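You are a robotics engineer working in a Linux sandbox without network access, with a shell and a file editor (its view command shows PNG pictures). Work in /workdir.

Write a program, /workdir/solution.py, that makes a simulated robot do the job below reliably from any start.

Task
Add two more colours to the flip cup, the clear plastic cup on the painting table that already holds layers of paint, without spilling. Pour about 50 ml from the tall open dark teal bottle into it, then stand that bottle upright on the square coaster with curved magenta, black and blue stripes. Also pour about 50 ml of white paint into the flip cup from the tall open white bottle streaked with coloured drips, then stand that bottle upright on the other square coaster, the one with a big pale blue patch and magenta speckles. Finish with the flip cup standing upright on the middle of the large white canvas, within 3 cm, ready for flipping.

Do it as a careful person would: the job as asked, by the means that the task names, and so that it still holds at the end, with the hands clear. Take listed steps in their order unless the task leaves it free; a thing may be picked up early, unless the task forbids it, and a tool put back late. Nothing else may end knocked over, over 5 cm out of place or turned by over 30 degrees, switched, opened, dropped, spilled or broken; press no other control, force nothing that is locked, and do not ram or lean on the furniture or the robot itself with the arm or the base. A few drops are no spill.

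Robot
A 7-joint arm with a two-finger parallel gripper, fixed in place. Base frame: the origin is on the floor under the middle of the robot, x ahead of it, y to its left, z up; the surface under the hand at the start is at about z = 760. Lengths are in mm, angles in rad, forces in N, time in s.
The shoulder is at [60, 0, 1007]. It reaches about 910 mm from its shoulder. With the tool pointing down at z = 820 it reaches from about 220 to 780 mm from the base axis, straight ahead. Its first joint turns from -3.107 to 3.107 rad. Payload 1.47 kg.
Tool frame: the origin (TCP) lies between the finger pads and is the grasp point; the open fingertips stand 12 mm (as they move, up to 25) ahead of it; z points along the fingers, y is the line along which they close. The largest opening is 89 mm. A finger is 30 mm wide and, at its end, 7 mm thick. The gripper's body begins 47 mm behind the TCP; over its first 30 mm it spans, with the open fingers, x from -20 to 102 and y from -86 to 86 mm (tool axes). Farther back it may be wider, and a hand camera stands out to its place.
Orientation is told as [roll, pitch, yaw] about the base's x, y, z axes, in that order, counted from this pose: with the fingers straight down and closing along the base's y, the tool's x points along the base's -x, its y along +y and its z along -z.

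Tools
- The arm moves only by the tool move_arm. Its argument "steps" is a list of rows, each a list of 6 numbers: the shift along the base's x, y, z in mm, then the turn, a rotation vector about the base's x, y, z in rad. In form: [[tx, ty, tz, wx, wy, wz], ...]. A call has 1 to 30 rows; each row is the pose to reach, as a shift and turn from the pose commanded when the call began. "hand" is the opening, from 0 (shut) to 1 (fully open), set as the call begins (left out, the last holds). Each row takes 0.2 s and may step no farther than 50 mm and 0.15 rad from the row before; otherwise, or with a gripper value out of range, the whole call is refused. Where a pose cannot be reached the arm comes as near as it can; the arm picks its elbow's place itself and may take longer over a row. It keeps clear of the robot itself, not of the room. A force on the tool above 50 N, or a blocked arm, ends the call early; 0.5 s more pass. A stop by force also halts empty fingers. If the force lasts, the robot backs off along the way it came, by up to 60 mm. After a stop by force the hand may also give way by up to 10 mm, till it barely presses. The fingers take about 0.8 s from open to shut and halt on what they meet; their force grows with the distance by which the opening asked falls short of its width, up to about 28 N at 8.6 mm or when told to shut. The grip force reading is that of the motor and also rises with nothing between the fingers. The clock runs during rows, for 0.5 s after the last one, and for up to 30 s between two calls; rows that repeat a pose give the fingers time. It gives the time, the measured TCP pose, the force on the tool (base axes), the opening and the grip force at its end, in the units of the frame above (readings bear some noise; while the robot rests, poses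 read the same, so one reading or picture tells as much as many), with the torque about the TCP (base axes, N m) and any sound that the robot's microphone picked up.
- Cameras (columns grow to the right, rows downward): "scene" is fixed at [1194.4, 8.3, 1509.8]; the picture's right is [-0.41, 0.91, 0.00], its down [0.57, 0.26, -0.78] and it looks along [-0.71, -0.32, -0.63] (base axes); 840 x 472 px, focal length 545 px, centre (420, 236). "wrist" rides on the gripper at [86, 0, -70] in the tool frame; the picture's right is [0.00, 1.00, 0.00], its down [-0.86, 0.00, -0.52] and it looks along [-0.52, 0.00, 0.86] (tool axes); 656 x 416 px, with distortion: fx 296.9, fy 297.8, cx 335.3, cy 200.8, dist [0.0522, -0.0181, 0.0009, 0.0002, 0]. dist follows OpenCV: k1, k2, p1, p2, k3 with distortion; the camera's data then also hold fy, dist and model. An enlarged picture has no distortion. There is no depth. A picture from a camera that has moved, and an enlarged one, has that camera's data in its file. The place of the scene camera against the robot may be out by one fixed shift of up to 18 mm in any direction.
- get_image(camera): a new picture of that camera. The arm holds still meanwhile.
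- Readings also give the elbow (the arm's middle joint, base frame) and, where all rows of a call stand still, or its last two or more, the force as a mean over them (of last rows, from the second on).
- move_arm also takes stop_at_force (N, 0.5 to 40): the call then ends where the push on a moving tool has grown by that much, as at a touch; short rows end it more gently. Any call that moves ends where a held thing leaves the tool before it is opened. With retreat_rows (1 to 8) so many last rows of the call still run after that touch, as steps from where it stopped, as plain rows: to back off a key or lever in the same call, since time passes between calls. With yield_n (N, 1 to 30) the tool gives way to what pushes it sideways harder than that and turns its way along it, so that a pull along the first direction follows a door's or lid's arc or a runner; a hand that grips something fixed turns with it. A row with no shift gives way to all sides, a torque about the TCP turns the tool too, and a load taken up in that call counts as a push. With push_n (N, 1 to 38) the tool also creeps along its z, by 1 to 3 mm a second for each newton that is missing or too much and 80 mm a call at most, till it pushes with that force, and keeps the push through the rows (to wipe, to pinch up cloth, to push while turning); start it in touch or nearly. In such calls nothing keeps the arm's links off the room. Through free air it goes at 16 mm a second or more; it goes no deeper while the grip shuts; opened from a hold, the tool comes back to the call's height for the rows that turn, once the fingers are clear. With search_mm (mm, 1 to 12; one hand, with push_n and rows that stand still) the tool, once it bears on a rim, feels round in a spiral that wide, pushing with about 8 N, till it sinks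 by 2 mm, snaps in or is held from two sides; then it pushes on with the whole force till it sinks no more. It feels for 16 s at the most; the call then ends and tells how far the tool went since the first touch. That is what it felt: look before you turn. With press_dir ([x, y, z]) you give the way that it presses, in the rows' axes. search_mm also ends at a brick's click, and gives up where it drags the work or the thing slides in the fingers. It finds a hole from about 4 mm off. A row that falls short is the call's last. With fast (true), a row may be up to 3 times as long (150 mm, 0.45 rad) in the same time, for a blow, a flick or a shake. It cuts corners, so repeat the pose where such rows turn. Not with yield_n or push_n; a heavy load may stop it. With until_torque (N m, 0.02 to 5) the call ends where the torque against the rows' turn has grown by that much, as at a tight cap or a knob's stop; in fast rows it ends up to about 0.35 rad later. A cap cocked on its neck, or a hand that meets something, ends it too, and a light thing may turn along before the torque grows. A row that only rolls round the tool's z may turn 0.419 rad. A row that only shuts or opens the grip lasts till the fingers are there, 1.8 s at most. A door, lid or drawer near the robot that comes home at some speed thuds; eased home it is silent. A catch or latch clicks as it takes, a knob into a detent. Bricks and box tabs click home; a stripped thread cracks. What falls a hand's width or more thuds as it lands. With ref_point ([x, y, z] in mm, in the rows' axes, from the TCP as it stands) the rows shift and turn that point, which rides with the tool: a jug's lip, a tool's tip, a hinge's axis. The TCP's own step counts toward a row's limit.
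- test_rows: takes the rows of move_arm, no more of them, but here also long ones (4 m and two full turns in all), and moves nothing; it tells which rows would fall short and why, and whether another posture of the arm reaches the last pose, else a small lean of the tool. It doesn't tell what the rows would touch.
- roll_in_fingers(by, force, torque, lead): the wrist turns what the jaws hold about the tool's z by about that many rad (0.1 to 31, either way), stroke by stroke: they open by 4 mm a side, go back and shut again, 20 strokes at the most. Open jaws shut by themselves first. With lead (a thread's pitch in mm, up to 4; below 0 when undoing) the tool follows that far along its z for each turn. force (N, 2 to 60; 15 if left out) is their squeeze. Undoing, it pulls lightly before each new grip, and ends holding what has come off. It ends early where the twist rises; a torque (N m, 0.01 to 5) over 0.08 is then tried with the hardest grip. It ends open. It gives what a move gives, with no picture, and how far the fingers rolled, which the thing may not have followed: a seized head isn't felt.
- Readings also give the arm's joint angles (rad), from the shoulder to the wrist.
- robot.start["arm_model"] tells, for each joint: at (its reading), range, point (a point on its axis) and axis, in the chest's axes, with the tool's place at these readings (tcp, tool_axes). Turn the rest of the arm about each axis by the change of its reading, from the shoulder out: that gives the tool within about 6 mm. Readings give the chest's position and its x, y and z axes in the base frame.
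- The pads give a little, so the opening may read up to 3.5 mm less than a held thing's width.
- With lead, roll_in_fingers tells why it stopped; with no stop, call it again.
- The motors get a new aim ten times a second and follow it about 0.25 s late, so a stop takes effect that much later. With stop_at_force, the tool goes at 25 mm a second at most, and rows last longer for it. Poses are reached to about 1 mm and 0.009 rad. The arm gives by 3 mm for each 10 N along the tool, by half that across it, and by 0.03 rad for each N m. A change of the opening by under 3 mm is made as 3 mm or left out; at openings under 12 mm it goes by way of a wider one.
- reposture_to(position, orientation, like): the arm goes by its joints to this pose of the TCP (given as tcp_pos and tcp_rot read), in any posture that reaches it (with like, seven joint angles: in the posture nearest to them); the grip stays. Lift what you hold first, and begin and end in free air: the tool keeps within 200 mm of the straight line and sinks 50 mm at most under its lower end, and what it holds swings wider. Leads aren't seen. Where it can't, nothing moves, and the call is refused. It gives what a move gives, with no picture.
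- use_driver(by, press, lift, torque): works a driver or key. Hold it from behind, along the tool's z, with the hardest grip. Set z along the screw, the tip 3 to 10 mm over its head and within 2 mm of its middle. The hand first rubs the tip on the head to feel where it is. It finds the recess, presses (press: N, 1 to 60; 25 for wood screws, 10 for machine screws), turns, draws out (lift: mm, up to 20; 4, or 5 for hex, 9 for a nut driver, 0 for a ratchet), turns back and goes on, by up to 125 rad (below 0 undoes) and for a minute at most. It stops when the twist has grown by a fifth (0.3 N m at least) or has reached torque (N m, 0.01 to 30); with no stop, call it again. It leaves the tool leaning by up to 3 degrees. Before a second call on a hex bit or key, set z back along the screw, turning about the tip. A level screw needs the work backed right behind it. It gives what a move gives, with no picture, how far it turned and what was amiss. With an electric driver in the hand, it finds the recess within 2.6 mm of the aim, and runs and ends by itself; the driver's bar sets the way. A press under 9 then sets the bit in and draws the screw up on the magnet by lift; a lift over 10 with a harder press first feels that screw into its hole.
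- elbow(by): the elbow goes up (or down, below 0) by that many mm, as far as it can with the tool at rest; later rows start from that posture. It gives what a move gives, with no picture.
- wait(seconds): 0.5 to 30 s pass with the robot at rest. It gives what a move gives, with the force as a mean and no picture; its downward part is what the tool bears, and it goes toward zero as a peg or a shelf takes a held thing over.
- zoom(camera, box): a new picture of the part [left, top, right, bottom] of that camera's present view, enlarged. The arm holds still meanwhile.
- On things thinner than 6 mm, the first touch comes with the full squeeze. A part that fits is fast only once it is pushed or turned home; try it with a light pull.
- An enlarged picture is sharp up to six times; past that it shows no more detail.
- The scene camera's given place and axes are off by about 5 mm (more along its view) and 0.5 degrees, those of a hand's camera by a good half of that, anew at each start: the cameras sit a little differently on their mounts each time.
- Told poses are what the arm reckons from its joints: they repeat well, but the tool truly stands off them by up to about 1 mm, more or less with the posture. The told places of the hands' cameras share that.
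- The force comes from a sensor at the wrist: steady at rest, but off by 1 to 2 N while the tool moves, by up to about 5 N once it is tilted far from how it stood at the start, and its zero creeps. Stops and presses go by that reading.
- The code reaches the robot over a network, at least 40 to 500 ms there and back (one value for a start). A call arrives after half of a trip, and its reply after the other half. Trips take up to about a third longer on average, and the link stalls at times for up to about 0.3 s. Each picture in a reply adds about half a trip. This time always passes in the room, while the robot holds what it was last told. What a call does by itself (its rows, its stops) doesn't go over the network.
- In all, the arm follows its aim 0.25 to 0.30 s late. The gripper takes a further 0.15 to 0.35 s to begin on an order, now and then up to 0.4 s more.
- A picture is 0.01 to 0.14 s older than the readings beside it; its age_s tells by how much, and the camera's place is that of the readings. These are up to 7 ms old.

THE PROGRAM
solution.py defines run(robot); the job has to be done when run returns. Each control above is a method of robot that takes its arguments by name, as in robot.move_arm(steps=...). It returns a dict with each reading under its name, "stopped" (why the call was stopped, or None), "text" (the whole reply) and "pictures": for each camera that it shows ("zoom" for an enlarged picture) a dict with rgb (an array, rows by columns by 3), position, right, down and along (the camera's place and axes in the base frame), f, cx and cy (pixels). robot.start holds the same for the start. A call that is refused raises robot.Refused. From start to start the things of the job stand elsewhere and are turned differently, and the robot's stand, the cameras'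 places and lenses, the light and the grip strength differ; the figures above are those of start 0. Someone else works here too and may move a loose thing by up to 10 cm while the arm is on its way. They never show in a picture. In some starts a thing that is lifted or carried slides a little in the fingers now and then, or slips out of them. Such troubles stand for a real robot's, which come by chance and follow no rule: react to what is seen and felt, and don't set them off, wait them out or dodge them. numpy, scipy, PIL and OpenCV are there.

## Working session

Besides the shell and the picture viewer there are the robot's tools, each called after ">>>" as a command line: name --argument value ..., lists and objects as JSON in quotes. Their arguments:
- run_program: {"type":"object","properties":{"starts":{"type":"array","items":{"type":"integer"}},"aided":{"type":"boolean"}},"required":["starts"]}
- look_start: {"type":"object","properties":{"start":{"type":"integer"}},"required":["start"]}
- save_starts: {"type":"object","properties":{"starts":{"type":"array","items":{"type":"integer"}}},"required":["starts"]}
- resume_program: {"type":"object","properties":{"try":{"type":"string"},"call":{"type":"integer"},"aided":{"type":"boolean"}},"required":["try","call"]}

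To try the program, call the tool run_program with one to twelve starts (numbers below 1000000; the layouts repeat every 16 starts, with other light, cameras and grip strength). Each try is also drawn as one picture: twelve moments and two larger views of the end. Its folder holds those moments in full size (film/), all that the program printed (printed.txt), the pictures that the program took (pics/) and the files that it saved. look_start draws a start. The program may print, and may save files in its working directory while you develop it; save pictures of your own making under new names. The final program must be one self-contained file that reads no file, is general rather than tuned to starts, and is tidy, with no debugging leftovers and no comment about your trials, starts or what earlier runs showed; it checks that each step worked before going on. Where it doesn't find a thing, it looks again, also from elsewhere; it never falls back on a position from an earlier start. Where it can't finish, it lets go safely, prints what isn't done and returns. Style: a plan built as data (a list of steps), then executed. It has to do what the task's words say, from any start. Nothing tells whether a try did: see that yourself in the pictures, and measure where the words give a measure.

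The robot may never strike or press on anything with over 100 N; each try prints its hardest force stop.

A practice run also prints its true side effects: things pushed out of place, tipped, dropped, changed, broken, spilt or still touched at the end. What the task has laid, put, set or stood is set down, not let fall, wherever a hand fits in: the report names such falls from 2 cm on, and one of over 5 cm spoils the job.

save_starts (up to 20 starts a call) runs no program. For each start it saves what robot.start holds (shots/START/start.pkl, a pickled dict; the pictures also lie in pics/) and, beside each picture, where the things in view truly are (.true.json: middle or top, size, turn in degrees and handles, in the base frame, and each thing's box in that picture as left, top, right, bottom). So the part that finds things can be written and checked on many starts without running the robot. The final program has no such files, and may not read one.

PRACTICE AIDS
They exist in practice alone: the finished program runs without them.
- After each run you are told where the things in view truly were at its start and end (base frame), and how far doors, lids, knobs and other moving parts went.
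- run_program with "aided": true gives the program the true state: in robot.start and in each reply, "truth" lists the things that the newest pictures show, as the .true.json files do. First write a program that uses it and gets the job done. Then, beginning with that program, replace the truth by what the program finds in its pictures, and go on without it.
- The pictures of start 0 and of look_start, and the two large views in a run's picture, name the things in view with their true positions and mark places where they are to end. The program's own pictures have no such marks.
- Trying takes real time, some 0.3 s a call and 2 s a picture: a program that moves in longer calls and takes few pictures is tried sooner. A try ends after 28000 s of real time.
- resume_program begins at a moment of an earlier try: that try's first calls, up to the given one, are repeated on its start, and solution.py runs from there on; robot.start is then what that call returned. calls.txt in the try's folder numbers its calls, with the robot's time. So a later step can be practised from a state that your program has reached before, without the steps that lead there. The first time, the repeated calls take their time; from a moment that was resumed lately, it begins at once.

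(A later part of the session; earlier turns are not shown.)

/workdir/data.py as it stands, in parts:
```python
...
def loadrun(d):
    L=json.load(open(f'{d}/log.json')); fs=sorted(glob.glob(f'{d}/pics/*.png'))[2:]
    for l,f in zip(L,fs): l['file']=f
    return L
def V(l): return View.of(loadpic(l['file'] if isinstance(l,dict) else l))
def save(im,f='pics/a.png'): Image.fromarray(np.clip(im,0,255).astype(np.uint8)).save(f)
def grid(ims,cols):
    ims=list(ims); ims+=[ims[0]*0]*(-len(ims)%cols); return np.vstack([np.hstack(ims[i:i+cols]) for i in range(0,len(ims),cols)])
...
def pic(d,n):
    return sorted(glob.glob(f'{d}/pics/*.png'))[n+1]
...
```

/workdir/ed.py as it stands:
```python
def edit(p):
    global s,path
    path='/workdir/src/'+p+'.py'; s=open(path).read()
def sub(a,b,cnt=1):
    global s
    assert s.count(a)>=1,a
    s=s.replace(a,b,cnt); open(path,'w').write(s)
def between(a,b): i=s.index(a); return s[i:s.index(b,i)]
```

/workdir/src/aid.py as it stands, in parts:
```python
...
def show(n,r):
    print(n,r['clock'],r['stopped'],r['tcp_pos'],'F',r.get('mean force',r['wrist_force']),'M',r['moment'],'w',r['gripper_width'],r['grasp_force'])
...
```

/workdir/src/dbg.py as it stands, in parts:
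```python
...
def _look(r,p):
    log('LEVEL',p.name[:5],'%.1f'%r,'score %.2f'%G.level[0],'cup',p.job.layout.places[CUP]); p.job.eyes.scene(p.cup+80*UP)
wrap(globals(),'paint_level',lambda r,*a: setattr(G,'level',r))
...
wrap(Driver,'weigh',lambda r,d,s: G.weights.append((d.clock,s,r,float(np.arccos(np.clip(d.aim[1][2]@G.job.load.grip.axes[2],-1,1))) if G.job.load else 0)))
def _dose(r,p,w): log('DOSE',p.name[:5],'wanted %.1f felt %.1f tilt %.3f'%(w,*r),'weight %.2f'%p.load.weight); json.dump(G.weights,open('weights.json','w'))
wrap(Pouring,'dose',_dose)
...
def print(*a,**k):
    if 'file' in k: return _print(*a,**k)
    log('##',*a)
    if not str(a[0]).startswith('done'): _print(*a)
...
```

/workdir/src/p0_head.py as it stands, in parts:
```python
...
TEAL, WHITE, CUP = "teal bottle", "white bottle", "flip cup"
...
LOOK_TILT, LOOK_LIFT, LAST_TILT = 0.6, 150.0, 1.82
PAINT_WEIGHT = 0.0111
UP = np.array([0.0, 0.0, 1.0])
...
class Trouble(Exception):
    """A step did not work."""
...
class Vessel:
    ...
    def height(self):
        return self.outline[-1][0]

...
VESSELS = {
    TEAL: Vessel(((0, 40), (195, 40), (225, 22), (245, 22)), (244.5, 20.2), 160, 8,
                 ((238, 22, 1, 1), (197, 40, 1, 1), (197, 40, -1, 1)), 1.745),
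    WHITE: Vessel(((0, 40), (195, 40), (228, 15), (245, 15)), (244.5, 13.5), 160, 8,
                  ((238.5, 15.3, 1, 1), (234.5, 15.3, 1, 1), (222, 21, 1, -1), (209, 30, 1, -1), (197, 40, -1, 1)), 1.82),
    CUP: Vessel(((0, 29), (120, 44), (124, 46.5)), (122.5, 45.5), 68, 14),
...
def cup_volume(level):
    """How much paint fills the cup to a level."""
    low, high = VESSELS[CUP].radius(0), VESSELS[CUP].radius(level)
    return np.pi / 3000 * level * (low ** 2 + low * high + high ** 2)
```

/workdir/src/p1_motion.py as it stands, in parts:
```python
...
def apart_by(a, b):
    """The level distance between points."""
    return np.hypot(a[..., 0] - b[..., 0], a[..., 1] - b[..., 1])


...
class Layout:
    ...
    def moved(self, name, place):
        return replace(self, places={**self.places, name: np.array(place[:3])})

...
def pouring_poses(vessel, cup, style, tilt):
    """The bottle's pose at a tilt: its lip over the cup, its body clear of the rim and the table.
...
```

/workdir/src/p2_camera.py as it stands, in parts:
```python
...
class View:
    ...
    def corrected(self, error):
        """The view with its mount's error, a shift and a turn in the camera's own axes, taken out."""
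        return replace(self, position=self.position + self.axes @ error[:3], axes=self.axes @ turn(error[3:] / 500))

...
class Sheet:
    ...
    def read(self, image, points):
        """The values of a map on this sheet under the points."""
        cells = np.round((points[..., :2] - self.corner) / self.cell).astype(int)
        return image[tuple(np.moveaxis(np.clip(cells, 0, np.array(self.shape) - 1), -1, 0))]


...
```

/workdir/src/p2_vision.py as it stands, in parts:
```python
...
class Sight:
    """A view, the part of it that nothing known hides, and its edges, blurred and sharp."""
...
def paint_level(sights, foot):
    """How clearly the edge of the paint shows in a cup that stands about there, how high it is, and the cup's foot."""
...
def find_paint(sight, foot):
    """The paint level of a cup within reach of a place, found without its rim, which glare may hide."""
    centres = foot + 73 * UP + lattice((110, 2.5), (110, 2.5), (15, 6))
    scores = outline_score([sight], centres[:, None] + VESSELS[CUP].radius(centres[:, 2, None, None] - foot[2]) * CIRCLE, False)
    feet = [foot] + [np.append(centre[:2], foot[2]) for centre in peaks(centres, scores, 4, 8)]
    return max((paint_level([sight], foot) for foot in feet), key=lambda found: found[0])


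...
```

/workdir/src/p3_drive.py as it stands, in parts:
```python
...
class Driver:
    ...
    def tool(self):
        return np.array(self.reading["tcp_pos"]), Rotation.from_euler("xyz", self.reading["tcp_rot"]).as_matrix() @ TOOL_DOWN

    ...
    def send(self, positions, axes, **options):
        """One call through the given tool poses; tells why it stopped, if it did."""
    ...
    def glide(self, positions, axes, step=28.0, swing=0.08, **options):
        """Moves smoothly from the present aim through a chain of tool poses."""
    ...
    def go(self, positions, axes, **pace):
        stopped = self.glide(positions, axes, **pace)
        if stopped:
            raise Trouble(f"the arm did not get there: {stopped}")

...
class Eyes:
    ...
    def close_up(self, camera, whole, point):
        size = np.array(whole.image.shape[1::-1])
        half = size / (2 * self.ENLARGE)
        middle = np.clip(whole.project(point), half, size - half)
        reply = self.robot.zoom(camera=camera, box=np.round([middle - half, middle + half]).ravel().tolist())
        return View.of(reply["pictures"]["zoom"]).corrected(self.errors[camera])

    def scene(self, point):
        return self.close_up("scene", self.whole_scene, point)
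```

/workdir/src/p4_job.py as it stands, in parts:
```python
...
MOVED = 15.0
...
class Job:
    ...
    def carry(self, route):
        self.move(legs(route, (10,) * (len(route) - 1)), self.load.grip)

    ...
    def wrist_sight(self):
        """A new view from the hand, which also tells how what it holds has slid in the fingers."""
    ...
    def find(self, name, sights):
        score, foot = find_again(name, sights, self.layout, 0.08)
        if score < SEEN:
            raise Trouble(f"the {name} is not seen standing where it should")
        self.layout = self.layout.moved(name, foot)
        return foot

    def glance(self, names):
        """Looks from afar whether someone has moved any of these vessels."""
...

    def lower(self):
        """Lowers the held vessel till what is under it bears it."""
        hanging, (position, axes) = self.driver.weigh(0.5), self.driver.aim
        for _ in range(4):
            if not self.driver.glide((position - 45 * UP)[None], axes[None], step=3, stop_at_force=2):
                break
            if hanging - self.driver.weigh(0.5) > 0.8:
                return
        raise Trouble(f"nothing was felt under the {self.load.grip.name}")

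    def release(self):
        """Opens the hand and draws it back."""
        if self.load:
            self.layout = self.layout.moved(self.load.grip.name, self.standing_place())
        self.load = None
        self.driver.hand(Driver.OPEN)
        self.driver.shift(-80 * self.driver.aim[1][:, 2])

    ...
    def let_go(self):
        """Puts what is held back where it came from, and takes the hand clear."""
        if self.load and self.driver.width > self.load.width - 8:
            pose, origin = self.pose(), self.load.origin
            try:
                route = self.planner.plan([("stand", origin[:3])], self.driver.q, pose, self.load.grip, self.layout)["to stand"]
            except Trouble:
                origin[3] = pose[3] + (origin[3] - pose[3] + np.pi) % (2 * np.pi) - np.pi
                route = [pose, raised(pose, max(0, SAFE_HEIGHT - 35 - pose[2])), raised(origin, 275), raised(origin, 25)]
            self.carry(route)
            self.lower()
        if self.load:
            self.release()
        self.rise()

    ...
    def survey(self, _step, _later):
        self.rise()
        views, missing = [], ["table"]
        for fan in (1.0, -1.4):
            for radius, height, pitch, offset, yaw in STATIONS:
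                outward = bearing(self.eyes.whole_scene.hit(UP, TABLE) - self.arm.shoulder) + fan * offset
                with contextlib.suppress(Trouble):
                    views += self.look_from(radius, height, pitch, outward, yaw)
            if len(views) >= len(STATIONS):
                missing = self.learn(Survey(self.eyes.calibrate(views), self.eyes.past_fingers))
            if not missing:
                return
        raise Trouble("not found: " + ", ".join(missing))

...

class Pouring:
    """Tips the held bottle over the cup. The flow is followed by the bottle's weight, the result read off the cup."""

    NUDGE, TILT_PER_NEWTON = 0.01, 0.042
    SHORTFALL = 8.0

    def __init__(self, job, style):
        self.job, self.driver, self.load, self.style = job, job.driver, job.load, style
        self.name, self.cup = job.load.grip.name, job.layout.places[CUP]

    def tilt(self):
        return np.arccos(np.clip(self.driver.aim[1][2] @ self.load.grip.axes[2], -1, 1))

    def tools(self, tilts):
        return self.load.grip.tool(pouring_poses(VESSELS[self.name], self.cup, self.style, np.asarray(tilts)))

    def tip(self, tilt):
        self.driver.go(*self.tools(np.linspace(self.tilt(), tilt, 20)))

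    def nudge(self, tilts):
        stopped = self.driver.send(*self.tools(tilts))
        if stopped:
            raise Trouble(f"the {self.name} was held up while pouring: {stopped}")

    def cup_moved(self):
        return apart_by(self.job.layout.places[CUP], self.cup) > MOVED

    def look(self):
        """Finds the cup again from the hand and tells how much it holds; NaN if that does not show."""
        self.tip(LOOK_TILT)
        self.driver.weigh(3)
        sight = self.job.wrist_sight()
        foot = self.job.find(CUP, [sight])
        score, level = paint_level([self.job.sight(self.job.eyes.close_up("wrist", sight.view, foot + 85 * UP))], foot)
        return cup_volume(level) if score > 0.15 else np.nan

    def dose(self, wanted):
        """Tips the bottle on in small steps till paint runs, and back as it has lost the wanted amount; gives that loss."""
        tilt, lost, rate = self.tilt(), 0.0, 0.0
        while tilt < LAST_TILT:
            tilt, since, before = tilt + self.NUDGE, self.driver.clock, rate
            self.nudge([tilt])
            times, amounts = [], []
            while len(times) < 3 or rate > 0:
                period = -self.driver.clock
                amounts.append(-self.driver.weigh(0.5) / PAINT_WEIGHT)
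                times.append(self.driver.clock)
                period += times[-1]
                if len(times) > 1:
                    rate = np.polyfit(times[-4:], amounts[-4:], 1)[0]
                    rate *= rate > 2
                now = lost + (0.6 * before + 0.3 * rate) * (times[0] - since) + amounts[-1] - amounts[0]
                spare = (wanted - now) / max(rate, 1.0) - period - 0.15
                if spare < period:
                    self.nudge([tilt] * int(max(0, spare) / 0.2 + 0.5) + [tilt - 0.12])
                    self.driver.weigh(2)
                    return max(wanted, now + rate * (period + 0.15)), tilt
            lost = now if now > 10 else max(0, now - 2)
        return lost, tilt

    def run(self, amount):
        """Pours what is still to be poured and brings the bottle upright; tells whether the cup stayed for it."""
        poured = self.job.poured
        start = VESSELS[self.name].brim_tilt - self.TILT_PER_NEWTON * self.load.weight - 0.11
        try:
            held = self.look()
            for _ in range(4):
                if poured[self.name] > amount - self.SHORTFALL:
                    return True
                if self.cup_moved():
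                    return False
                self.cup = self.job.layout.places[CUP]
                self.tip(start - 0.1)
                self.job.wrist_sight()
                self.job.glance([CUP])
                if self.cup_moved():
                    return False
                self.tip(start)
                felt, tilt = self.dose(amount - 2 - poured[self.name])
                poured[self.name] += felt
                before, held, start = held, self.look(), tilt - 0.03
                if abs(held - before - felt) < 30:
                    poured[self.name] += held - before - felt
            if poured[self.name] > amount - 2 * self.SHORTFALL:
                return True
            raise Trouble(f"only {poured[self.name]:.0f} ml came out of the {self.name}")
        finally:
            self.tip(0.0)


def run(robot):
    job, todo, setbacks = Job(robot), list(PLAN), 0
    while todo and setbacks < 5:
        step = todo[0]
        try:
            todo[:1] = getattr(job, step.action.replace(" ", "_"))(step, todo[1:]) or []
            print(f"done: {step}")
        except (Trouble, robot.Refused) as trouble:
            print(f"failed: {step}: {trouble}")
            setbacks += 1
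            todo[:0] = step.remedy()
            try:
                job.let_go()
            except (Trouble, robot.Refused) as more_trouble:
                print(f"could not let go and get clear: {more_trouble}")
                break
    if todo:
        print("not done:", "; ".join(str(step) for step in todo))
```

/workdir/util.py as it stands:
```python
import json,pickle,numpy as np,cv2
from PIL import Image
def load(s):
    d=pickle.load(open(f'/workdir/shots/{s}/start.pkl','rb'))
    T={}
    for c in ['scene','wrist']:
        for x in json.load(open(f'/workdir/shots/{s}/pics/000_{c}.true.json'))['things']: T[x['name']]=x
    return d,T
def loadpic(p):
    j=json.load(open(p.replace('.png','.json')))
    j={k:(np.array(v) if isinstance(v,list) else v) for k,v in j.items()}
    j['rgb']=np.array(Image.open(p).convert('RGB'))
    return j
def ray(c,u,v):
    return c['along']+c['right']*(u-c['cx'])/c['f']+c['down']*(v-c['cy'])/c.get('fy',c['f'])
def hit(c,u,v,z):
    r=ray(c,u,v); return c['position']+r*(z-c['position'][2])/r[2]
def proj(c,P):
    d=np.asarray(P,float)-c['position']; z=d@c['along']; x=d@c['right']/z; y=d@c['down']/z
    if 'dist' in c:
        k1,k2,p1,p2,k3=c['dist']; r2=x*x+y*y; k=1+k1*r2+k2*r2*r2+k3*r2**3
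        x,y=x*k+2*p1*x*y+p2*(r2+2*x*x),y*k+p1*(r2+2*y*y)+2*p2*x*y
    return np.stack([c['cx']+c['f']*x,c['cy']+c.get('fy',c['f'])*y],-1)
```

```bash
cd /workdir && grep '^\[' runs/009_start1/printed.txt; for d in runs/006_start0 runs/007_start0; do echo == $d; cut -c1-220 $d/printed.txt | head -60; done
```

```text
[ -3.65  -1.57 275.   110.  ]  1.42:-0.13,-0.13 1.44:-0.13,-0.10 1.46:-0.09,-0.09 1.48:-0.18,-0.17 1.50:-0.16,-0.17 1.51:-0.09,-0.07 1.52:-0.16,-0.17 1.53:-0.28,-0.23 1.54:-0.17,-0.16 1.55:0.01,0.08 1.56:0.31,0.38 0.62 back 0.71
[  2.41  -1.4  275.   110.  ]  1.42:-0.02,-0.02 1.44:-0.10,-0.09 1.46:0.02,0.00 1.48:-0.01,-0.02 1.50:0.02,0.01 1.51:0.01,0.01 1.52:-0.16,-0.15 1.53:0.03,0.00 1.54:0.06,0.10 1.55:0.14,0.12 1.56:-0.01,0.01 1.57:-0.03,-0.08 1.58:-0.12,-0.13 1.59:-0.04,-0.06 1.60:-0.02,-0.01 1.61:-0.08,-0.08 1.62:-0.10,-0.12 1.63:-0.07,-0.07 1.64:-0.21,-0.21 1.65:-0.21,-0.21 1.66:-0.26,-0.31 1.67:-0.24,-0.22 1.68:-0.05,0.23 1.69:0.33,0.47 0.71 back 0.89
== runs/006_start0
[ 0.63  0.41 -1.    1.65 -0.24  2.23  2.49] [ -2.19   1.38 275.    45.  ]
[ 0.64  0.42 -1.01  1.64 -0.24  2.23  2.48]
rep 13.2 None [343.2, -135.4, 1070.1] F [-0.3, 0.0, 0.4] M [-0.02, -0.08, 0.03] w 88.8 0.0
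None
None
at 24.6 None [272.0, -142.4, 920.5] F [-0.21, 0.07, 0.14] M [-0.04, -0.04, 0.04] w 88.8 0.0
grip 28.7 None [272.1, -142.2, 920.5] F [-0.17, 0.05, 0.21] M [-0.02, -0.04, 0.01] w 79.5 28.2
lift 34.1 None [271.6, -141.7, 939.5] F [-0.36, 0.1, -4.41] M [-0.03, -0.08, 0.0] w 79.5 28.2
WEIGHT 4.55 {'centre': [264.0, -143.0, 902.0], 'yaw': 3.0, 'tilt': 0}
None
cup 41.3 None [492.8, -246.8, 1194.5] F [-0.19, 0.2, -4.18] M [0.03, 0.01, 0.05] w 79.5 28.0
[ 0.52  0.46 -0.86  1.29 -0.73  1.85  1.75]
ref 48.7 None [462.5, -214.3, 1018.0] F [-0.35, 0.06, -4.33] M [-0.17, -0.25, 0.06] w 78.7 26.8
{'centre': [442.0, -204.0, 983.0], 'yaw': 47.0, 'tilt': 34} [ 443.14 -205.6   986.19]
tilt 0.64 0.11 52.2 None [461.4, -213.0, 1004.2] F [-0.31, 0.07, -4.22] M [-0.18, -0.24, 0.04] w 78.7 26.1
tilt 0.68 0.00 55.6 None [459.6, -211.8, 990.1] F [-0.32, 0.02, -4.33] M [-0.22, -0.21, 0.04] w 78.7 26.3
tilt 0.72 0.10 59.0 None [458.7, -210.2, 975.5] F [-0.33, 0.11, -4.23] M [-0.2, -0.29, 0.06] w 78.7 26.0
tilt 0.76 0.08 62.5 None [457.0, -209.0, 961.5] F [-0.35, 0.02, -4.25] M [-0.24, -0.28, 0.08] w 78.7 26.0
tilt 0.80 0.00 65.9 None [455.9, -207.5, 946.3] F [-0.39, -0.02, -4.33] M [-0.23, -0.3, 0.07] w 78.7 26.2
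tilt 0.84 0.14 69.3 None [455.1, -206.0, 942.5] F [-0.22, 0.06, -4.19] M [-0.23, -0.3, 0.04] w 78.7 25.8
tilt 0.88 0.15 72.7 None [453.8, -205.2, 938.3] F [-0.31, 0.06, -4.18] M [-0.24, -0.31, 0.03] w 78.7 26.1
tilt 0.92 -0.01 76.3 None [453.0, -204.0, 936.2] F [-0.16, 0.06, -4.34] M [-0.27, -0.3, 0.05] w 78.7 25.6
tilt 0.96 0.09 79.7 None [452.5, -203.3, 935.6] F [-0.29, 0.17, -4.24] M [-0.26, -0.36, 0.07] w 78.7 26.4
tilt 1.00 0.12 83.2 None [451.3, -202.9, 935.4] F [-0.24, 0.09, -4.21] M [-0.29, -0.29, 0.05] w 78.7 26.0
tilt 1.04 0.13 86.6 None [450.7, -201.1, 936.1] F [-0.22, -0.01, -4.2] M [-0.27, -0.36, 0.03] w 78.7 26.3
tilt 1.08 0.12 90.0 None [449.5, -201.1, 936.0] F [-0.15, 0.14, -4.21] M [-0.27, -0.33, 0.02] w 78.7 26.3
tilt 1.12 0.10 93.4 None [449.7, -200.6, 936.1] F [-0.46, 0.16, -4.23] M [-0.29, -0.37, 0.11] w 78.7 26.3
tilt 1.16 0.09 96.8 None [449.4, -200.5, 934.4] F [-0.35, 0.07, -4.24] M [-0.28, -0.34, 0.02] w 78.7 26.4
tilt 1.20 0.05 100.3 None [448.4, -200.3, 931.8] F [-0.27, -0.07, -4.28] M [-0.29, -0.34, 0.08] w 78.7 26.6
tilt 1.24 0.17 103.7 None [448.7, -199.9, 927.5] F [-0.31, 0.15, -4.16] M [-0.28, -0.36, 0.07] w 78.7 25.9
tilt 1.28 -0.01 107.3 None [449.0, -199.9, 928.1] F [-0.41, 0.07, -4.34] M [-0.28, -0.32, 0.04] w 78.7 26.4
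tilt 1.32 -0.05 110.7 None [448.5, -199.9, 929.2] F [-0.41, 0.23, -4.38] M [-0.27, -0.3, 0.08] w 78.7 25.8
tilt 1.36 0.08 114.1 None [448.9, -200.1, 930.0] F [-0.37, 0.17, -4.25] M [-0.29, -0.32, 0.1] w 78.7 26.6
tilt 1.40 0.15 117.5 None [449.1, -200.0, 930.6] F [-0.32, 0.12, -4.18] M [-0.28, -0.34, 0.07] w 78.7 26.6
tilt 1.44 -0.01 121.2 None [449.0, -200.5, 931.4] F [-0.3, 0.07, -4.34] M [-0.23, -0.25, 0.04] w 78.7 26.6
tilt 1.48 -0.01 124.6 None [449.4, -200.4, 932.9] F [-0.37, 0.15, -4.34] M [-0.24, -0.28, 0.08] w 78.7 26.5
tilt 1.52 0.14 128.0 None [450.2, -200.9, 933.4] F [-0.2, 0.16, -4.19] M [-0.25, -0.24, 0.08] w 78.7 26.5
tilt 1.56 0.02 131.4 None [450.7, -201.8, 935.5] F [-0.21, 0.1, -4.31] M [-0.17, -0.23, 0.02] w 78.7 26.3
tilt 1.60 0.41 134.8 None [451.1, -202.8, 937.0] F [-0.42, 0.06, -3.92] M [-0.14, -0.22, 0.06] w 78.7 26.2
hold 0.65 137.1 None [451.1, -202.8, 937.1] F [-0.43, 0.06, -3.68] M [-0.15, -0.19, 0.08] w 78.7 25.4
hold 0.79 139.1 None [451.1, -202.8, 937.1] F [-0.45, 0.08, -3.54] M [-0.14, -0.19, 0.09] w 78.7 26.3
hold 0.87 141.2 None [451.1, -202.8, 937.1] F [-0.42, 0.11, -3.46] M [-0.15, -0.14, 0.1] w 78.7 26.2
hold 1.00 143.2 None [451.1, -202.8, 937.1] F [-0.45, 0.1, -3.33] M [-0.13, -0.2, 0.09] w 78.7 26.1
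{'centre': [418.0, -179.0, 936.0], 'yaw': 44.0, 'tilt': 92} [ 419.37 -180.63  936.6 ] 91.67324722093176 {'centre': [513.0, -279.0, 822.0], 'yaw': -119.0, 'tilt': 0}
POURED 1.1099999999999999
None
over 160.2 None [501.9, -74.8, 951.7] F [-0.17, 0.23, -3.2] M [0.06, 0.05, 0.03] w 78.4 24.6
stopped in row 11: the force on the tool changed by as much as was asked; the commanded pose now lies on the row's line, as far along as the tool got
down 164.6 None [502.1, -75.8, 931.5] F [-0.36, 0.31, -3.19] M [0.06, 0.02, 0.12] w 78.4 24.0
[502.39 -75.01 927.  ]
None
[-1.34 -0.19 -0.37  2.2   0.84  1.77 -2.22] [  1.06  -1.4  275.    45.  ]
[-1.29 -0.19 -0.41  2.21  0.83  1.76 -2.21]
rep 182.4 None [206.2, -312.8, 1069.8] F [-0.2, 0.4, -0.1] M [0.01, -0.01, -0.05] w 88.8 0.0
None
None
at 193.8 None [271.5, -284.1, 919.6] F [-0.09, 0.38, -0.09] M [0.02, -0.01, -0.05] w 88.8 0.1
grip 197.8 None [271.4, -284.5, 919.8] F [0.05, -0.17, -0.09] M [0.02, 0.0, -0.09] w 78.7 27.7
lift 203.2 None [271.8, -284.4, 939.7] F [0.0, 0.39, -4.17] M [0.01, 0.02, -0.04] w 78.7 27.9
WEIGHT 4.08 {'centre': [279.0, -281.0, 903.0], 'yaw': 90.0, 'tilt': 0}
== runs/007_start0
None
grip 24.4 None [512.1, -264.4, 829.8] F [-1.07, 1.69, 3.92] M [-0.1, 0.04, 0.01] w 61.9 22.2
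WEIGHT 2.32
None
stopped in row 12: the force on the tool changed by as much as was asked; the commanded pose now lies on the row's line, as far along as the tool got
None
{'centre': [438.0, 100.0, 840.0], 'yaw': -146.0, 'tilt': 0}
[  2.19  -1.06 275.   110.  ] [44.57]
None
grip 69.3 None [271.7, -145.5, 920.4] F [-0.15, -0.48, 0.17] M [-0.05, -0.1, 0.03] w 78.7 28.0
WEIGHT 4.47
None
step 91.3 t 1.470 1.467 F -0.08
step 93.8 t 1.480 1.478 F 0.10
step 96.3 t 1.490 1.486 F 0.04
step 98.8 t 1.500 1.501 F -0.03
step 101.3 t 1.510 1.508 F -0.10
step 103.8 t 1.520 1.517 F -0.07
step 106.3 t 1.530 1.532 F -0.04
step 108.8 t 1.540 1.539 F -0.07
step 111.3 t 1.550 1.547 F -0.08
step 113.8 t 1.560 1.560 F -0.17
step 116.3 t 1.570 1.569 F -0.18
step 118.8 t 1.580 1.578 F -0.09
step 121.3 t 1.590 1.586 F -0.10
step 123.8 t 1.600 1.599 F 0.02
step 126.3 t 1.610 1.613 F -0.13
step 128.8 t 1.620 1.621 F -0.21
step 131.3 t 1.630 1.631 F -0.13
step 133.9 t 1.640 1.638 F 0.04
step 136.4 t 1.650 1.649 F 0.16
step 138.9 t 1.660 1.659 F 0.23
hold 141.1 t 1.660 1.659 F 0.27
hold 143.3 t 1.660 1.659 F 0.38
hold 145.6 t 1.660 1.659 F 0.46
hold 147.8 t 1.660 1.659 F 0.48
hold 150.0 t 1.660 1.659 F 0.57
hold 152.2 t 1.660 1.659 F 0.62
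back 154.8 t 1.560 1.560 F 0.59
back 158.5 t 1.560 1.560 F 0.61
again 161.0 t 1.670 1.676 F 0.80
again 162.7 t 1.670 1.676 F 0.83
again 164.4 t 1.670 1.676 F 0.92
again 166.2 t 1.670 1.676 F 0.93
back 169.7 t 1.570 1.570 F 0.91
None
stopped in row 8: the force on the tool changed by as much as was asked; the commanded pose now lies on the row's line, as far along as the tool got
None
[  2.38  -1.12 275.   110.  ] [47.59]
None
grip 208.1 None [272.1, -285.6, 919.9] F [-0.33, 0.53, 0.07] M [-0.01, 0.01, -0.03] w 79.5 28.2
WEIGHT 4.119999999999999
None
step 233.5 t 1.530 1.531 F -1.04
step 236.0 t 1.540 1.536 F -1.37
step 238.5 t 1.550 1.551 F -1.05
step 241.1 t 1.560 1.556 F -1.35
step 243.5 t 1.570 1.570 F -1.35
step 246.2 t 1.580 1.578 F -1.26
step 248.7 t 1.590 1.590 F -1.41
```

```bash
cd /workdir && rm -f pics/a.png && python - <<'E'
exec(open('data.py').read())
d='runs/009_start1'; L=loadrun(d); e,s,op=pickle.load(open(f'{d}/cal.pkl','rb'))
ims=[]
cup=None
for l in L:
    if CUP in l['truth'] and cup is None: cup=np.array([*l['truth'][CUP]['centre'][:2],760.])
    if l['tag']=='lookzoom':
        v=V(l).corrected(e); r=paint_level([Sight(v)],cup); print(r,cup_volume(r[1])); ims.append(cv2.resize(v.image,(520,400)))
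save(grid(ims,2))
E
```

```text
(np.float64(0.7009637355804443), np.float64(63.200000000000045), array([279.05, 625.65, 760.  ])) 216.5973903394824
(np.float64(0.7092657685279846), np.float64(73.20000000000005), array([279. , 625.6, 760. ])) 260.8390521432321
(np.float64(0.7722707390785217), np.float64(73.69999999999993), array([279.1 , 625.65, 760.  ])) 263.1289718729657
(np.float64(0.6371415853500366), np.float64(89.70000000000005), array([279.3, 625.6, 760. ])) 340.4349460239708
```

View /workdir/pics/a.png

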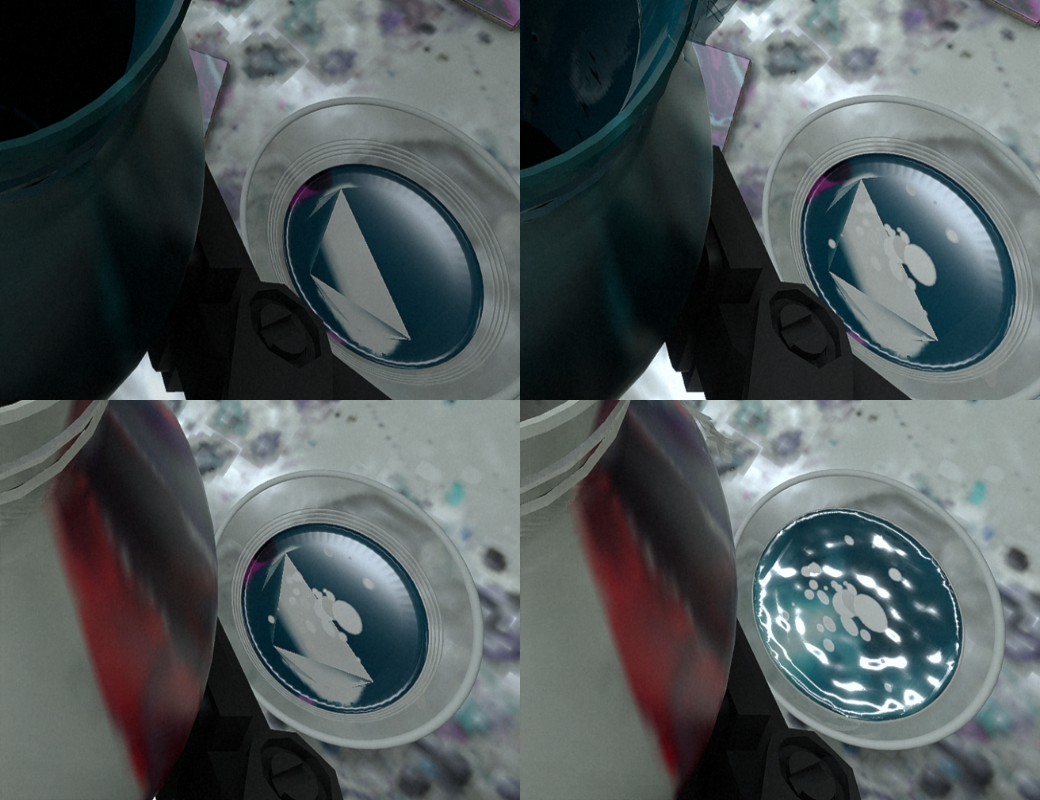

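```bash
cd /workdir && python - <<'E'
exec(open('ed.py').read())
edit('p4_job')
sub(between('    def lower(self):','    def release(self):'),'''    def lower(self):
        """Lowers the held vessel till it meets something, and meets it again at the same height."""
        (position, axes), touched = self.driver.aim, np.inf
        for _ in range(5):
            if not self.driver.glide((position - 45 * UP)[None], axes[None], step=3, stop_at_force=2):
                break
            if touched - self.driver.aim[0][2] < 1.5:
                return
            touched = self.driver.aim[0][2]
        raise Trouble(f"nothing was felt under the {self.load.grip.name}")

''')
sub('''            self.carry(route)
            self.lower()
        if self.load:''','''            with contextlib.suppress(Trouble):
                self.carry(route)
            with contextlib.suppress(Trouble):
                self.lower()
        if self.load:''')
sub(between('class Pouring:','def run(robot):'),'''class Pouring:
    """Tips the held bottle over the cup. The flow is followed by the bottle's weight, the result read off the cup."""

    NUDGE, TILT_PER_NEWTON = 0.012, 0.042
    SHORTFALL = 7.0

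    def __init__(self, job, style):
        self.job, self.driver, self.load, self.style = job, job.driver, job.load, style
        self.name, self.cup = job.load.grip.name, job.layout.places[CUP]

    def tilt(self):
        return np.arccos(np.clip(self.driver.aim[1][2] @ self.load.grip.axes[2], -1, 1))

    def tools(self, tilts):
        return self.load.grip.tool(pouring_poses(VESSELS[self.name], self.cup, self.style, np.asarray(tilts)))

    def tip(self, tilt):
        self.driver.go(*self.tools(np.linspace(self.tilt(), tilt, 20)))

    def nudge(self, tilts):
        stopped = self.driver.send(*self.tools(tilts))
        if stopped:
            raise Trouble(f"the {self.name} was held up while pouring: {stopped}")

    def cup_moved(self):
        return apart_by(self.job.layout.places[CUP], self.cup) > MOVED

    def look(self):
        """Finds the cup again from the hand and tells how much it holds; NaN if that does not show."""
        job = self.job
        self.tip(LOOK_TILT)
        self.driver.weigh(3)
        sight = job.wrist_sight()
        foot = find_paint(sight, job.layout.places[CUP])[2]
        score, level, foot = paint_level([job.sight(job.eyes.close_up("wrist", sight.view, foot + 85 * UP))], foot)
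        if score < 0.35:
            job.find(CUP, [sight, job.sight(job.eyes.scene(self.cup + 100 * UP))])
            return np.nan
        job.layout = job.layout.moved(CUP, foot)
        return cup_volume(level)

    def dose(self, tilt, wanted):
        """Tips the bottle on in small steps till paint runs, and back as it has lost the wanted amount.

        The force reading jumps whenever the arm moves, so only its change at rest counts and the rates of flow
        before and after a step stand in for the time between. Gives the amount lost and the last tilt.
        """
        self.nudge(np.linspace(self.tilt(), tilt, 5)[1:])
        lost, rate, since = 0.0, 0.0, self.driver.clock - 1
        while tilt < LAST_TILT:
            times, amounts, before = [], [], rate
            while len(times) < 3 or times[-1] - times[0] < 2.2 or rate > 1.5:
                amounts.append(-self.driver.weigh(0.5) / PAINT_WEIGHT)
                times.append(self.driver.clock)
                if len(times) < 2:
                    continue
                period = (times[-1] - times[0]) / (len(times) - 1)
                span = int(2.9 / period) + 2
                first, rate = (np.polyfit(times[part], amounts[part], 1)[0] for part in (slice(span), slice(-span, None)))
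                now = lost + (before + first) / 2 * (times[0] - since) + amounts[-1] - amounts[0]
                spare = (wanted - now) / max(rate, 1.0) - period - 0.15
                if spare < period and (rate > 4 or times[-1] - times[0] > 2.2):
                    self.nudge([tilt] * int(max(0, spare) / 0.2 + 0.5) + [tilt - 0.12])
                    self.driver.weigh(2)
                    return max(wanted, now + rate * (period + 0.15)), tilt
            lost, since, tilt = now if now > 10 else max(0, now - 1.5), times[-1], tilt + self.NUDGE
            self.nudge([tilt])
        return lost, tilt

    def run(self, amount):
        """Pours what is still to be poured and brings the bottle upright; tells whether the cup stayed for it."""
        poured = self.job.poured
        start = VESSELS[self.name].brim_tilt - self.TILT_PER_NEWTON * self.load.weight - 0.08
        try:
            held = self.look()
            for _ in range(4):
                if poured[self.name] > amount - self.SHORTFALL:
                    return True
                if self.cup_moved():
                    return False
                self.cup = self.job.layout.places[CUP]
                self.tip(start - 0.12)
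                self.job.wrist_sight()
                self.job.glance([CUP])
                if self.cup_moved():
                    return False
                felt, tilt = self.dose(start, 0.88 * (amount - poured[self.name]))
                poured[self.name] += felt
                before, held, start = held, self.look(), tilt - self.NUDGE
                if np.isfinite(held - before):
                    poured[self.name] += held - before - felt
            if poured[self.name] > amount - 2 * self.SHORTFALL:
                return True
            raise Trouble(f"only {poured[self.name]:.0f} ml came out of the {self.name}")
        finally:
            self.tip(0.0)


''')
edit('dbg')
sub("def _dose(r,p,w):","def _dose(r,p,t,w):")
sub("; p.job.eyes.scene(p.cup+80*UP)","")
E
cat > t19.py <<'E'
# dose simulator
exec(open('data.py').read())
exec(open('src/p3_drive.py').read()); exec(open('src/p4_job.py').read())
rng=np.random.default_rng(1)
class D:
    def __init__(s,S,k,onset,trip): s.S,s.k,s.on,s.trip=S,k,onset,trip; s.clock=0; s.out=0; s.t=onset-0.2; s.off=0
    def run(s,T):
        n=max(1,int(T/0.05)); m=0
        for _ in range(n): s.out+=s.k*max(0,s.S*(s.t-s.on)-s.out)**1.5*T/n; m+=s.out/n
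        s.clock+=T; return m
    def net(s): s.run(0.15+s.trip/2*(1+rng.exponential(0.3)))
    def weigh(s,T): s.net(); m=s.run(T); s.net(); return -(m+s.off+rng.normal(0,1.05))*PAINT_WEIGHT
    def nudge(s,ts):
        s.net(); s.run(0.3)
        for t in ts: s.t=t+rng.normal(0,0.002); s.run(0.2)
        s.run(0.5); s.net(); s.off=rng.normal(0,12)
class PP(Pouring):
    def __init__(s,d): s.driver=d
    def tilt(s): return s.driver.t
    def nudge(s,t): s.driver.nudge(t)
for N in (0.008,0.012,0.016,0.02):
  PP.NUDGE=N
  for S,k in ((2500,0.004),(1500,0.013),(1200,0.04),(700,0.03),(2000,0.1)):
    one,fin,n,T=[],[],[],[]
    for i in range(150):
        d=D(S,k,1.5,rng.uniform(0.04,0.5)); p=PP(d); start=1.5-rng.uniform(0.02,0.09); c=0; got=0
        while got<43 and c<4:
            d.t=start-0.12; f,t=p.dose(start,0.88*(50-got)); start=t-N; got=d.out+rng.normal(0,1.5); c+=1
            if c==1: one.append(d.out)
        fin.append(d.out); n.append(c); T.append(d.clock)
    print(N,S,k,'first %.1f+-%.1f final %.1f+-%.1f max %.0f doses %.2f T %.0f'%(np.mean(one),np.std(one),np.mean(fin),np.std(fin),max(fin),np.mean(n),np.mean(T)))
E
python t19.py
```

```text
0.008 2500 0.004 first 51.5+-10.1 final 54.9+-7.2 max 78 doses 1.18 T 88
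0.008 1500 0.013 first 54.0+-9.1 final 56.4+-7.3 max 76 doses 1.14 T 91
0.008 1200 0.04 first 57.4+-9.5 final 57.8+-8.9 max 91 doses 1.03 T 90
0.008 700 0.03 first 55.0+-13.2 final 58.4+-10.4 max 101 doses 1.19 T 118
0.008 2000 0.1 first 72.3+-12.7 final 72.5+-12.3 max 111 doses 1.02 T 79
0.012 2500 0.004 first 50.6+-7.1 final 52.6+-6.0 max 71 doses 1.15 T 65
0.012 1500 0.013 first 51.2+-9.1 final 54.5+-6.6 max 75 doses 1.19 T 67
0.012 1200 0.04 first 55.6+-9.9 final 56.8+-8.4 max 80 doses 1.07 T 68
0.012 700 0.03 first 55.4+-9.8 final 57.4+-7.6 max 79 doses 1.15 T 84
0.012 2000 0.1 first 73.3+-13.7 final 73.5+-13.2 max 105 doses 1.01 T 58
0.016 2500 0.004 first 49.4+-7.2 final 52.1+-6.2 max 71 doses 1.17 T 56
0.016 1500 0.013 first 52.9+-7.9 final 54.1+-7.1 max 74 doses 1.09 T 57
0.016 1200 0.04 first 57.0+-8.9 final 57.6+-8.2 max 82 doses 1.05 T 55
0.016 700 0.03 first 55.3+-10.0 final 57.4+-8.0 max 79 doses 1.12 T 68
0.016 2000 0.1 first 77.7+-14.7 final 77.8+-14.3 max 122 doses 1.01 T 48
0.02 2500 0.004 first 47.9+-7.2 final 52.2+-6.4 max 76 doses 1.28 T 50
0.02 1500 0.013 first 51.0+-8.2 final 53.5+-7.1 max 83 doses 1.14 T 50
0.02 1200 0.04 first 54.8+-8.4 final 56.6+-7.3 max 78 doses 1.09 T 48
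0.02 700 0.03 first 55.1+-8.3 final 56.3+-7.0 max 77 doses 1.08 T 59
0.02 2000 0.1 first 81.0+-17.6 final 81.5+-16.9 max 131 doses 1.01 T 40
```

```bash
cd /workdir && rm -f pics/a.png && python - <<'E'
exec(open('data.py').read())
d='runs/009_start1'; L=loadrun(d); e,s,op=pickle.load(open(f'{d}/cal.pkl','rb'))
ims=[V(l).image for l in L if l['tag']=='end']
ims+=[V(pic('runs/012_start32',39)).image,V(pic('runs/012_start35',39)).image]
save(grid(ims,2))
E
```

```text
(no output)
```

View /workdir/pics/a.png

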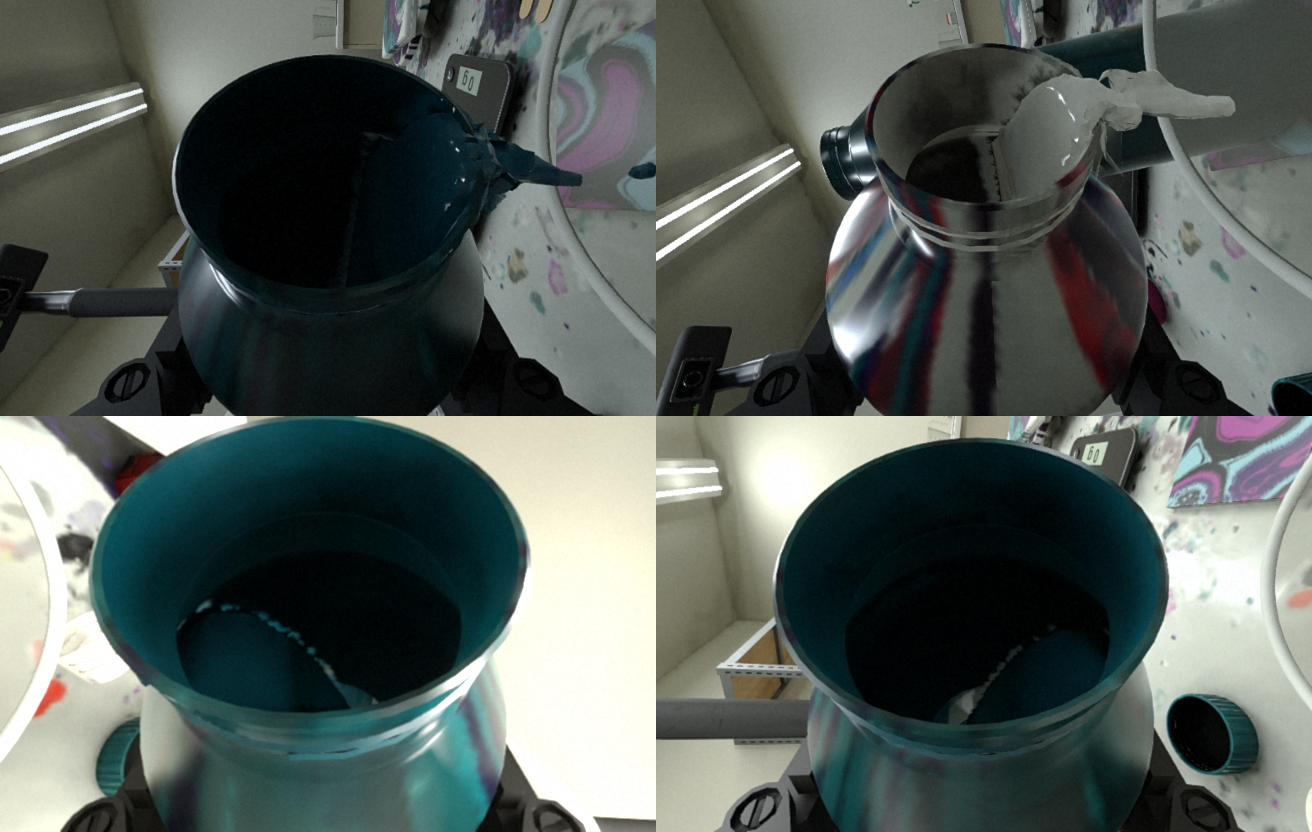

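```bash
cd /workdir && python - <<'E'
exec(open('ed.py').read())
edit('p4_job')
sub("spare = (wanted - now) / max(rate, 1.0) - period - 0.15","spare = (wanted - now - self.DOUBT * lost) / max(rate, 1.0) - period - 0.15")
sub("return max(wanted, now + rate * (period + 0.15)), tilt","return now + rate * (period + 0.15 + max(0, spare)), tilt")
sub("    SHORTFALL = 7.0","    SHORTFALL, DOUBT = 7.0, 0.5")
s=open('t19.py').read()
s=s.replace("def __init__(s,S,k,onset,trip): s.S","def __init__(s,S,k,onset,trip,E=0): s.E=E; s.fl=False; s.S")
s=s.replace("for _ in range(n): s.out+=s.k*max(0,s.S*(s.t-s.on)-s.out)**1.5*T/n; m+=s.out/n","""for _ in range(n):
            ex=max(0,s.S*(s.t-s.on)-s.out); s.fl=ex>(0 if s.fl else s.E); s.out+=s.fl*s.k*ex**1.5*T/n; m+=s.out/n""")
s=s.replace("for N in (0.008,0.012,0.016,0.02):\n  PP.NUDGE=N","for N,DB,F in ((0.012,0.5,0.9),(0.016,0.5,0.9),(0.016,1.0,0.9),(0.016,1.0,0.8),(0.02,1.0,0.9),(0.016,0.3,0.7)):\n  PP.NUDGE=N; PP.DOUBT=DB")
s=s.replace("for S,k in ((2500,0.004),(1500,0.013),(1200,0.04),(700,0.03),(2000,0.1)):","for S,k,E in ((2500,0.004,0),(1500,0.013,0),(1200,0.04,0),(700,0.03,0),(1200,0.018,80)):")
s=s.replace("rng.uniform(0.04,0.5))","rng.uniform(0.04,0.5),E)").replace("0.88*(50","F*(50").replace("print(N,S","print(N,DB,F,S").replace("range(150)","range(200)")
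open('t19.py','w').write(s)
E
python t19.py
```

```text
0.012 0.5 0.9 2500 0.004 first 43.8+-8.1 final 52.2+-5.8 max 73 doses 1.51 T 71
0.012 0.5 0.9 1500 0.013 first 43.8+-7.7 final 51.0+-5.3 max 72 doses 1.48 T 70
0.012 0.5 0.9 1200 0.04 first 46.4+-8.1 final 52.4+-6.1 max 76 doses 1.36 T 69
0.012 0.5 0.9 700 0.03 first 41.8+-8.5 final 51.9+-6.2 max 71 doses 1.62 T 87
0.012 0.5 0.9 1200 0.018 first 44.6+-6.4 final 57.9+-14.9 max 91 doses 1.41 T 81
0.016 0.5 0.9 2500 0.004 first 44.4+-8.1 final 52.0+-6.1 max 69 doses 1.46 T 60
0.016 0.5 0.9 1500 0.013 first 44.8+-8.2 final 52.3+-6.3 max 71 doses 1.49 T 61
0.016 0.5 0.9 1200 0.04 first 47.1+-8.1 final 53.1+-6.7 max 71 doses 1.31 T 57
0.016 0.5 0.9 700 0.03 first 44.6+-8.5 final 51.7+-6.6 max 79 doses 1.47 T 70
0.016 0.5 0.9 1200 0.018 first 46.0+-4.5 final 55.7+-13.8 max 95 doses 1.30 T 61
0.016 1.0 0.9 2500 0.004 first 41.7+-8.4 final 52.7+-6.9 max 75 doses 1.60 T 62
0.016 1.0 0.9 1500 0.013 first 42.4+-8.8 final 52.6+-6.4 max 74 doses 1.56 T 61
0.016 1.0 0.9 1200 0.04 first 42.9+-8.1 final 52.5+-6.1 max 73 doses 1.55 T 61
0.016 1.0 0.9 700 0.03 first 37.9+-7.4 final 51.6+-6.2 max 77 doses 1.84 T 77
0.016 1.0 0.9 1200 0.018 first 45.4+-4.5 final 56.5+-14.3 max 95 doses 1.34 T 63
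0.016 1.0 0.8 2500 0.004 first 38.4+-8.8 final 52.0+-6.3 max 69 doses 1.81 T 64
0.016 1.0 0.8 1500 0.013 first 38.1+-8.2 final 51.6+-5.8 max 66 doses 1.80 T 63
0.016 1.0 0.8 1200 0.04 first 39.1+-8.3 final 53.0+-6.3 max 71 doses 1.79 T 63
0.016 1.0 0.8 700 0.03 first 34.9+-7.5 final 51.4+-6.0 max 70 doses 2.04 T 79
0.016 1.0 0.8 1200 0.018 first 42.6+-4.3 final 63.0+-16.7 max 95 doses 1.64 T 69
0.02 1.0 0.9 2500 0.004 first 43.6+-10.0 final 52.9+-6.3 max 70 doses 1.55 T 54
0.02 1.0 0.9 1500 0.013 first 43.6+-9.0 final 52.9+-6.8 max 73 doses 1.50 T 54
0.02 1.0 0.9 1200 0.04 first 45.3+-8.5 final 53.0+-6.8 max 76 doses 1.41 T 51
0.02 1.0 0.9 700 0.03 first 39.3+-8.0 final 51.9+-5.9 max 68 doses 1.74 T 65
0.02 1.0 0.9 1200 0.018 first 46.5+-4.4 final 55.8+-14.5 max 94 doses 1.25 T 52
0.016 0.3 0.7 2500 0.004 first 37.8+-6.8 final 51.0+-5.7 max 69 doses 1.93 T 64
0.016 0.3 0.7 1500 0.013 first 38.6+-8.3 final 50.7+-5.7 max 70 doses 1.78 T 63
0.016 0.3 0.7 1200 0.04 first 41.2+-8.1 final 52.9+-6.6 max 75 doses 1.73 T 63
0.016 0.3 0.7 700 0.03 first 38.4+-8.7 final 50.9+-5.6 max 70 doses 1.85 T 76
0.016 0.3 0.7 1200 0.018 first 40.8+-3.9 final 66.4+-15.5 max 95 doses 1.79 T 72
```

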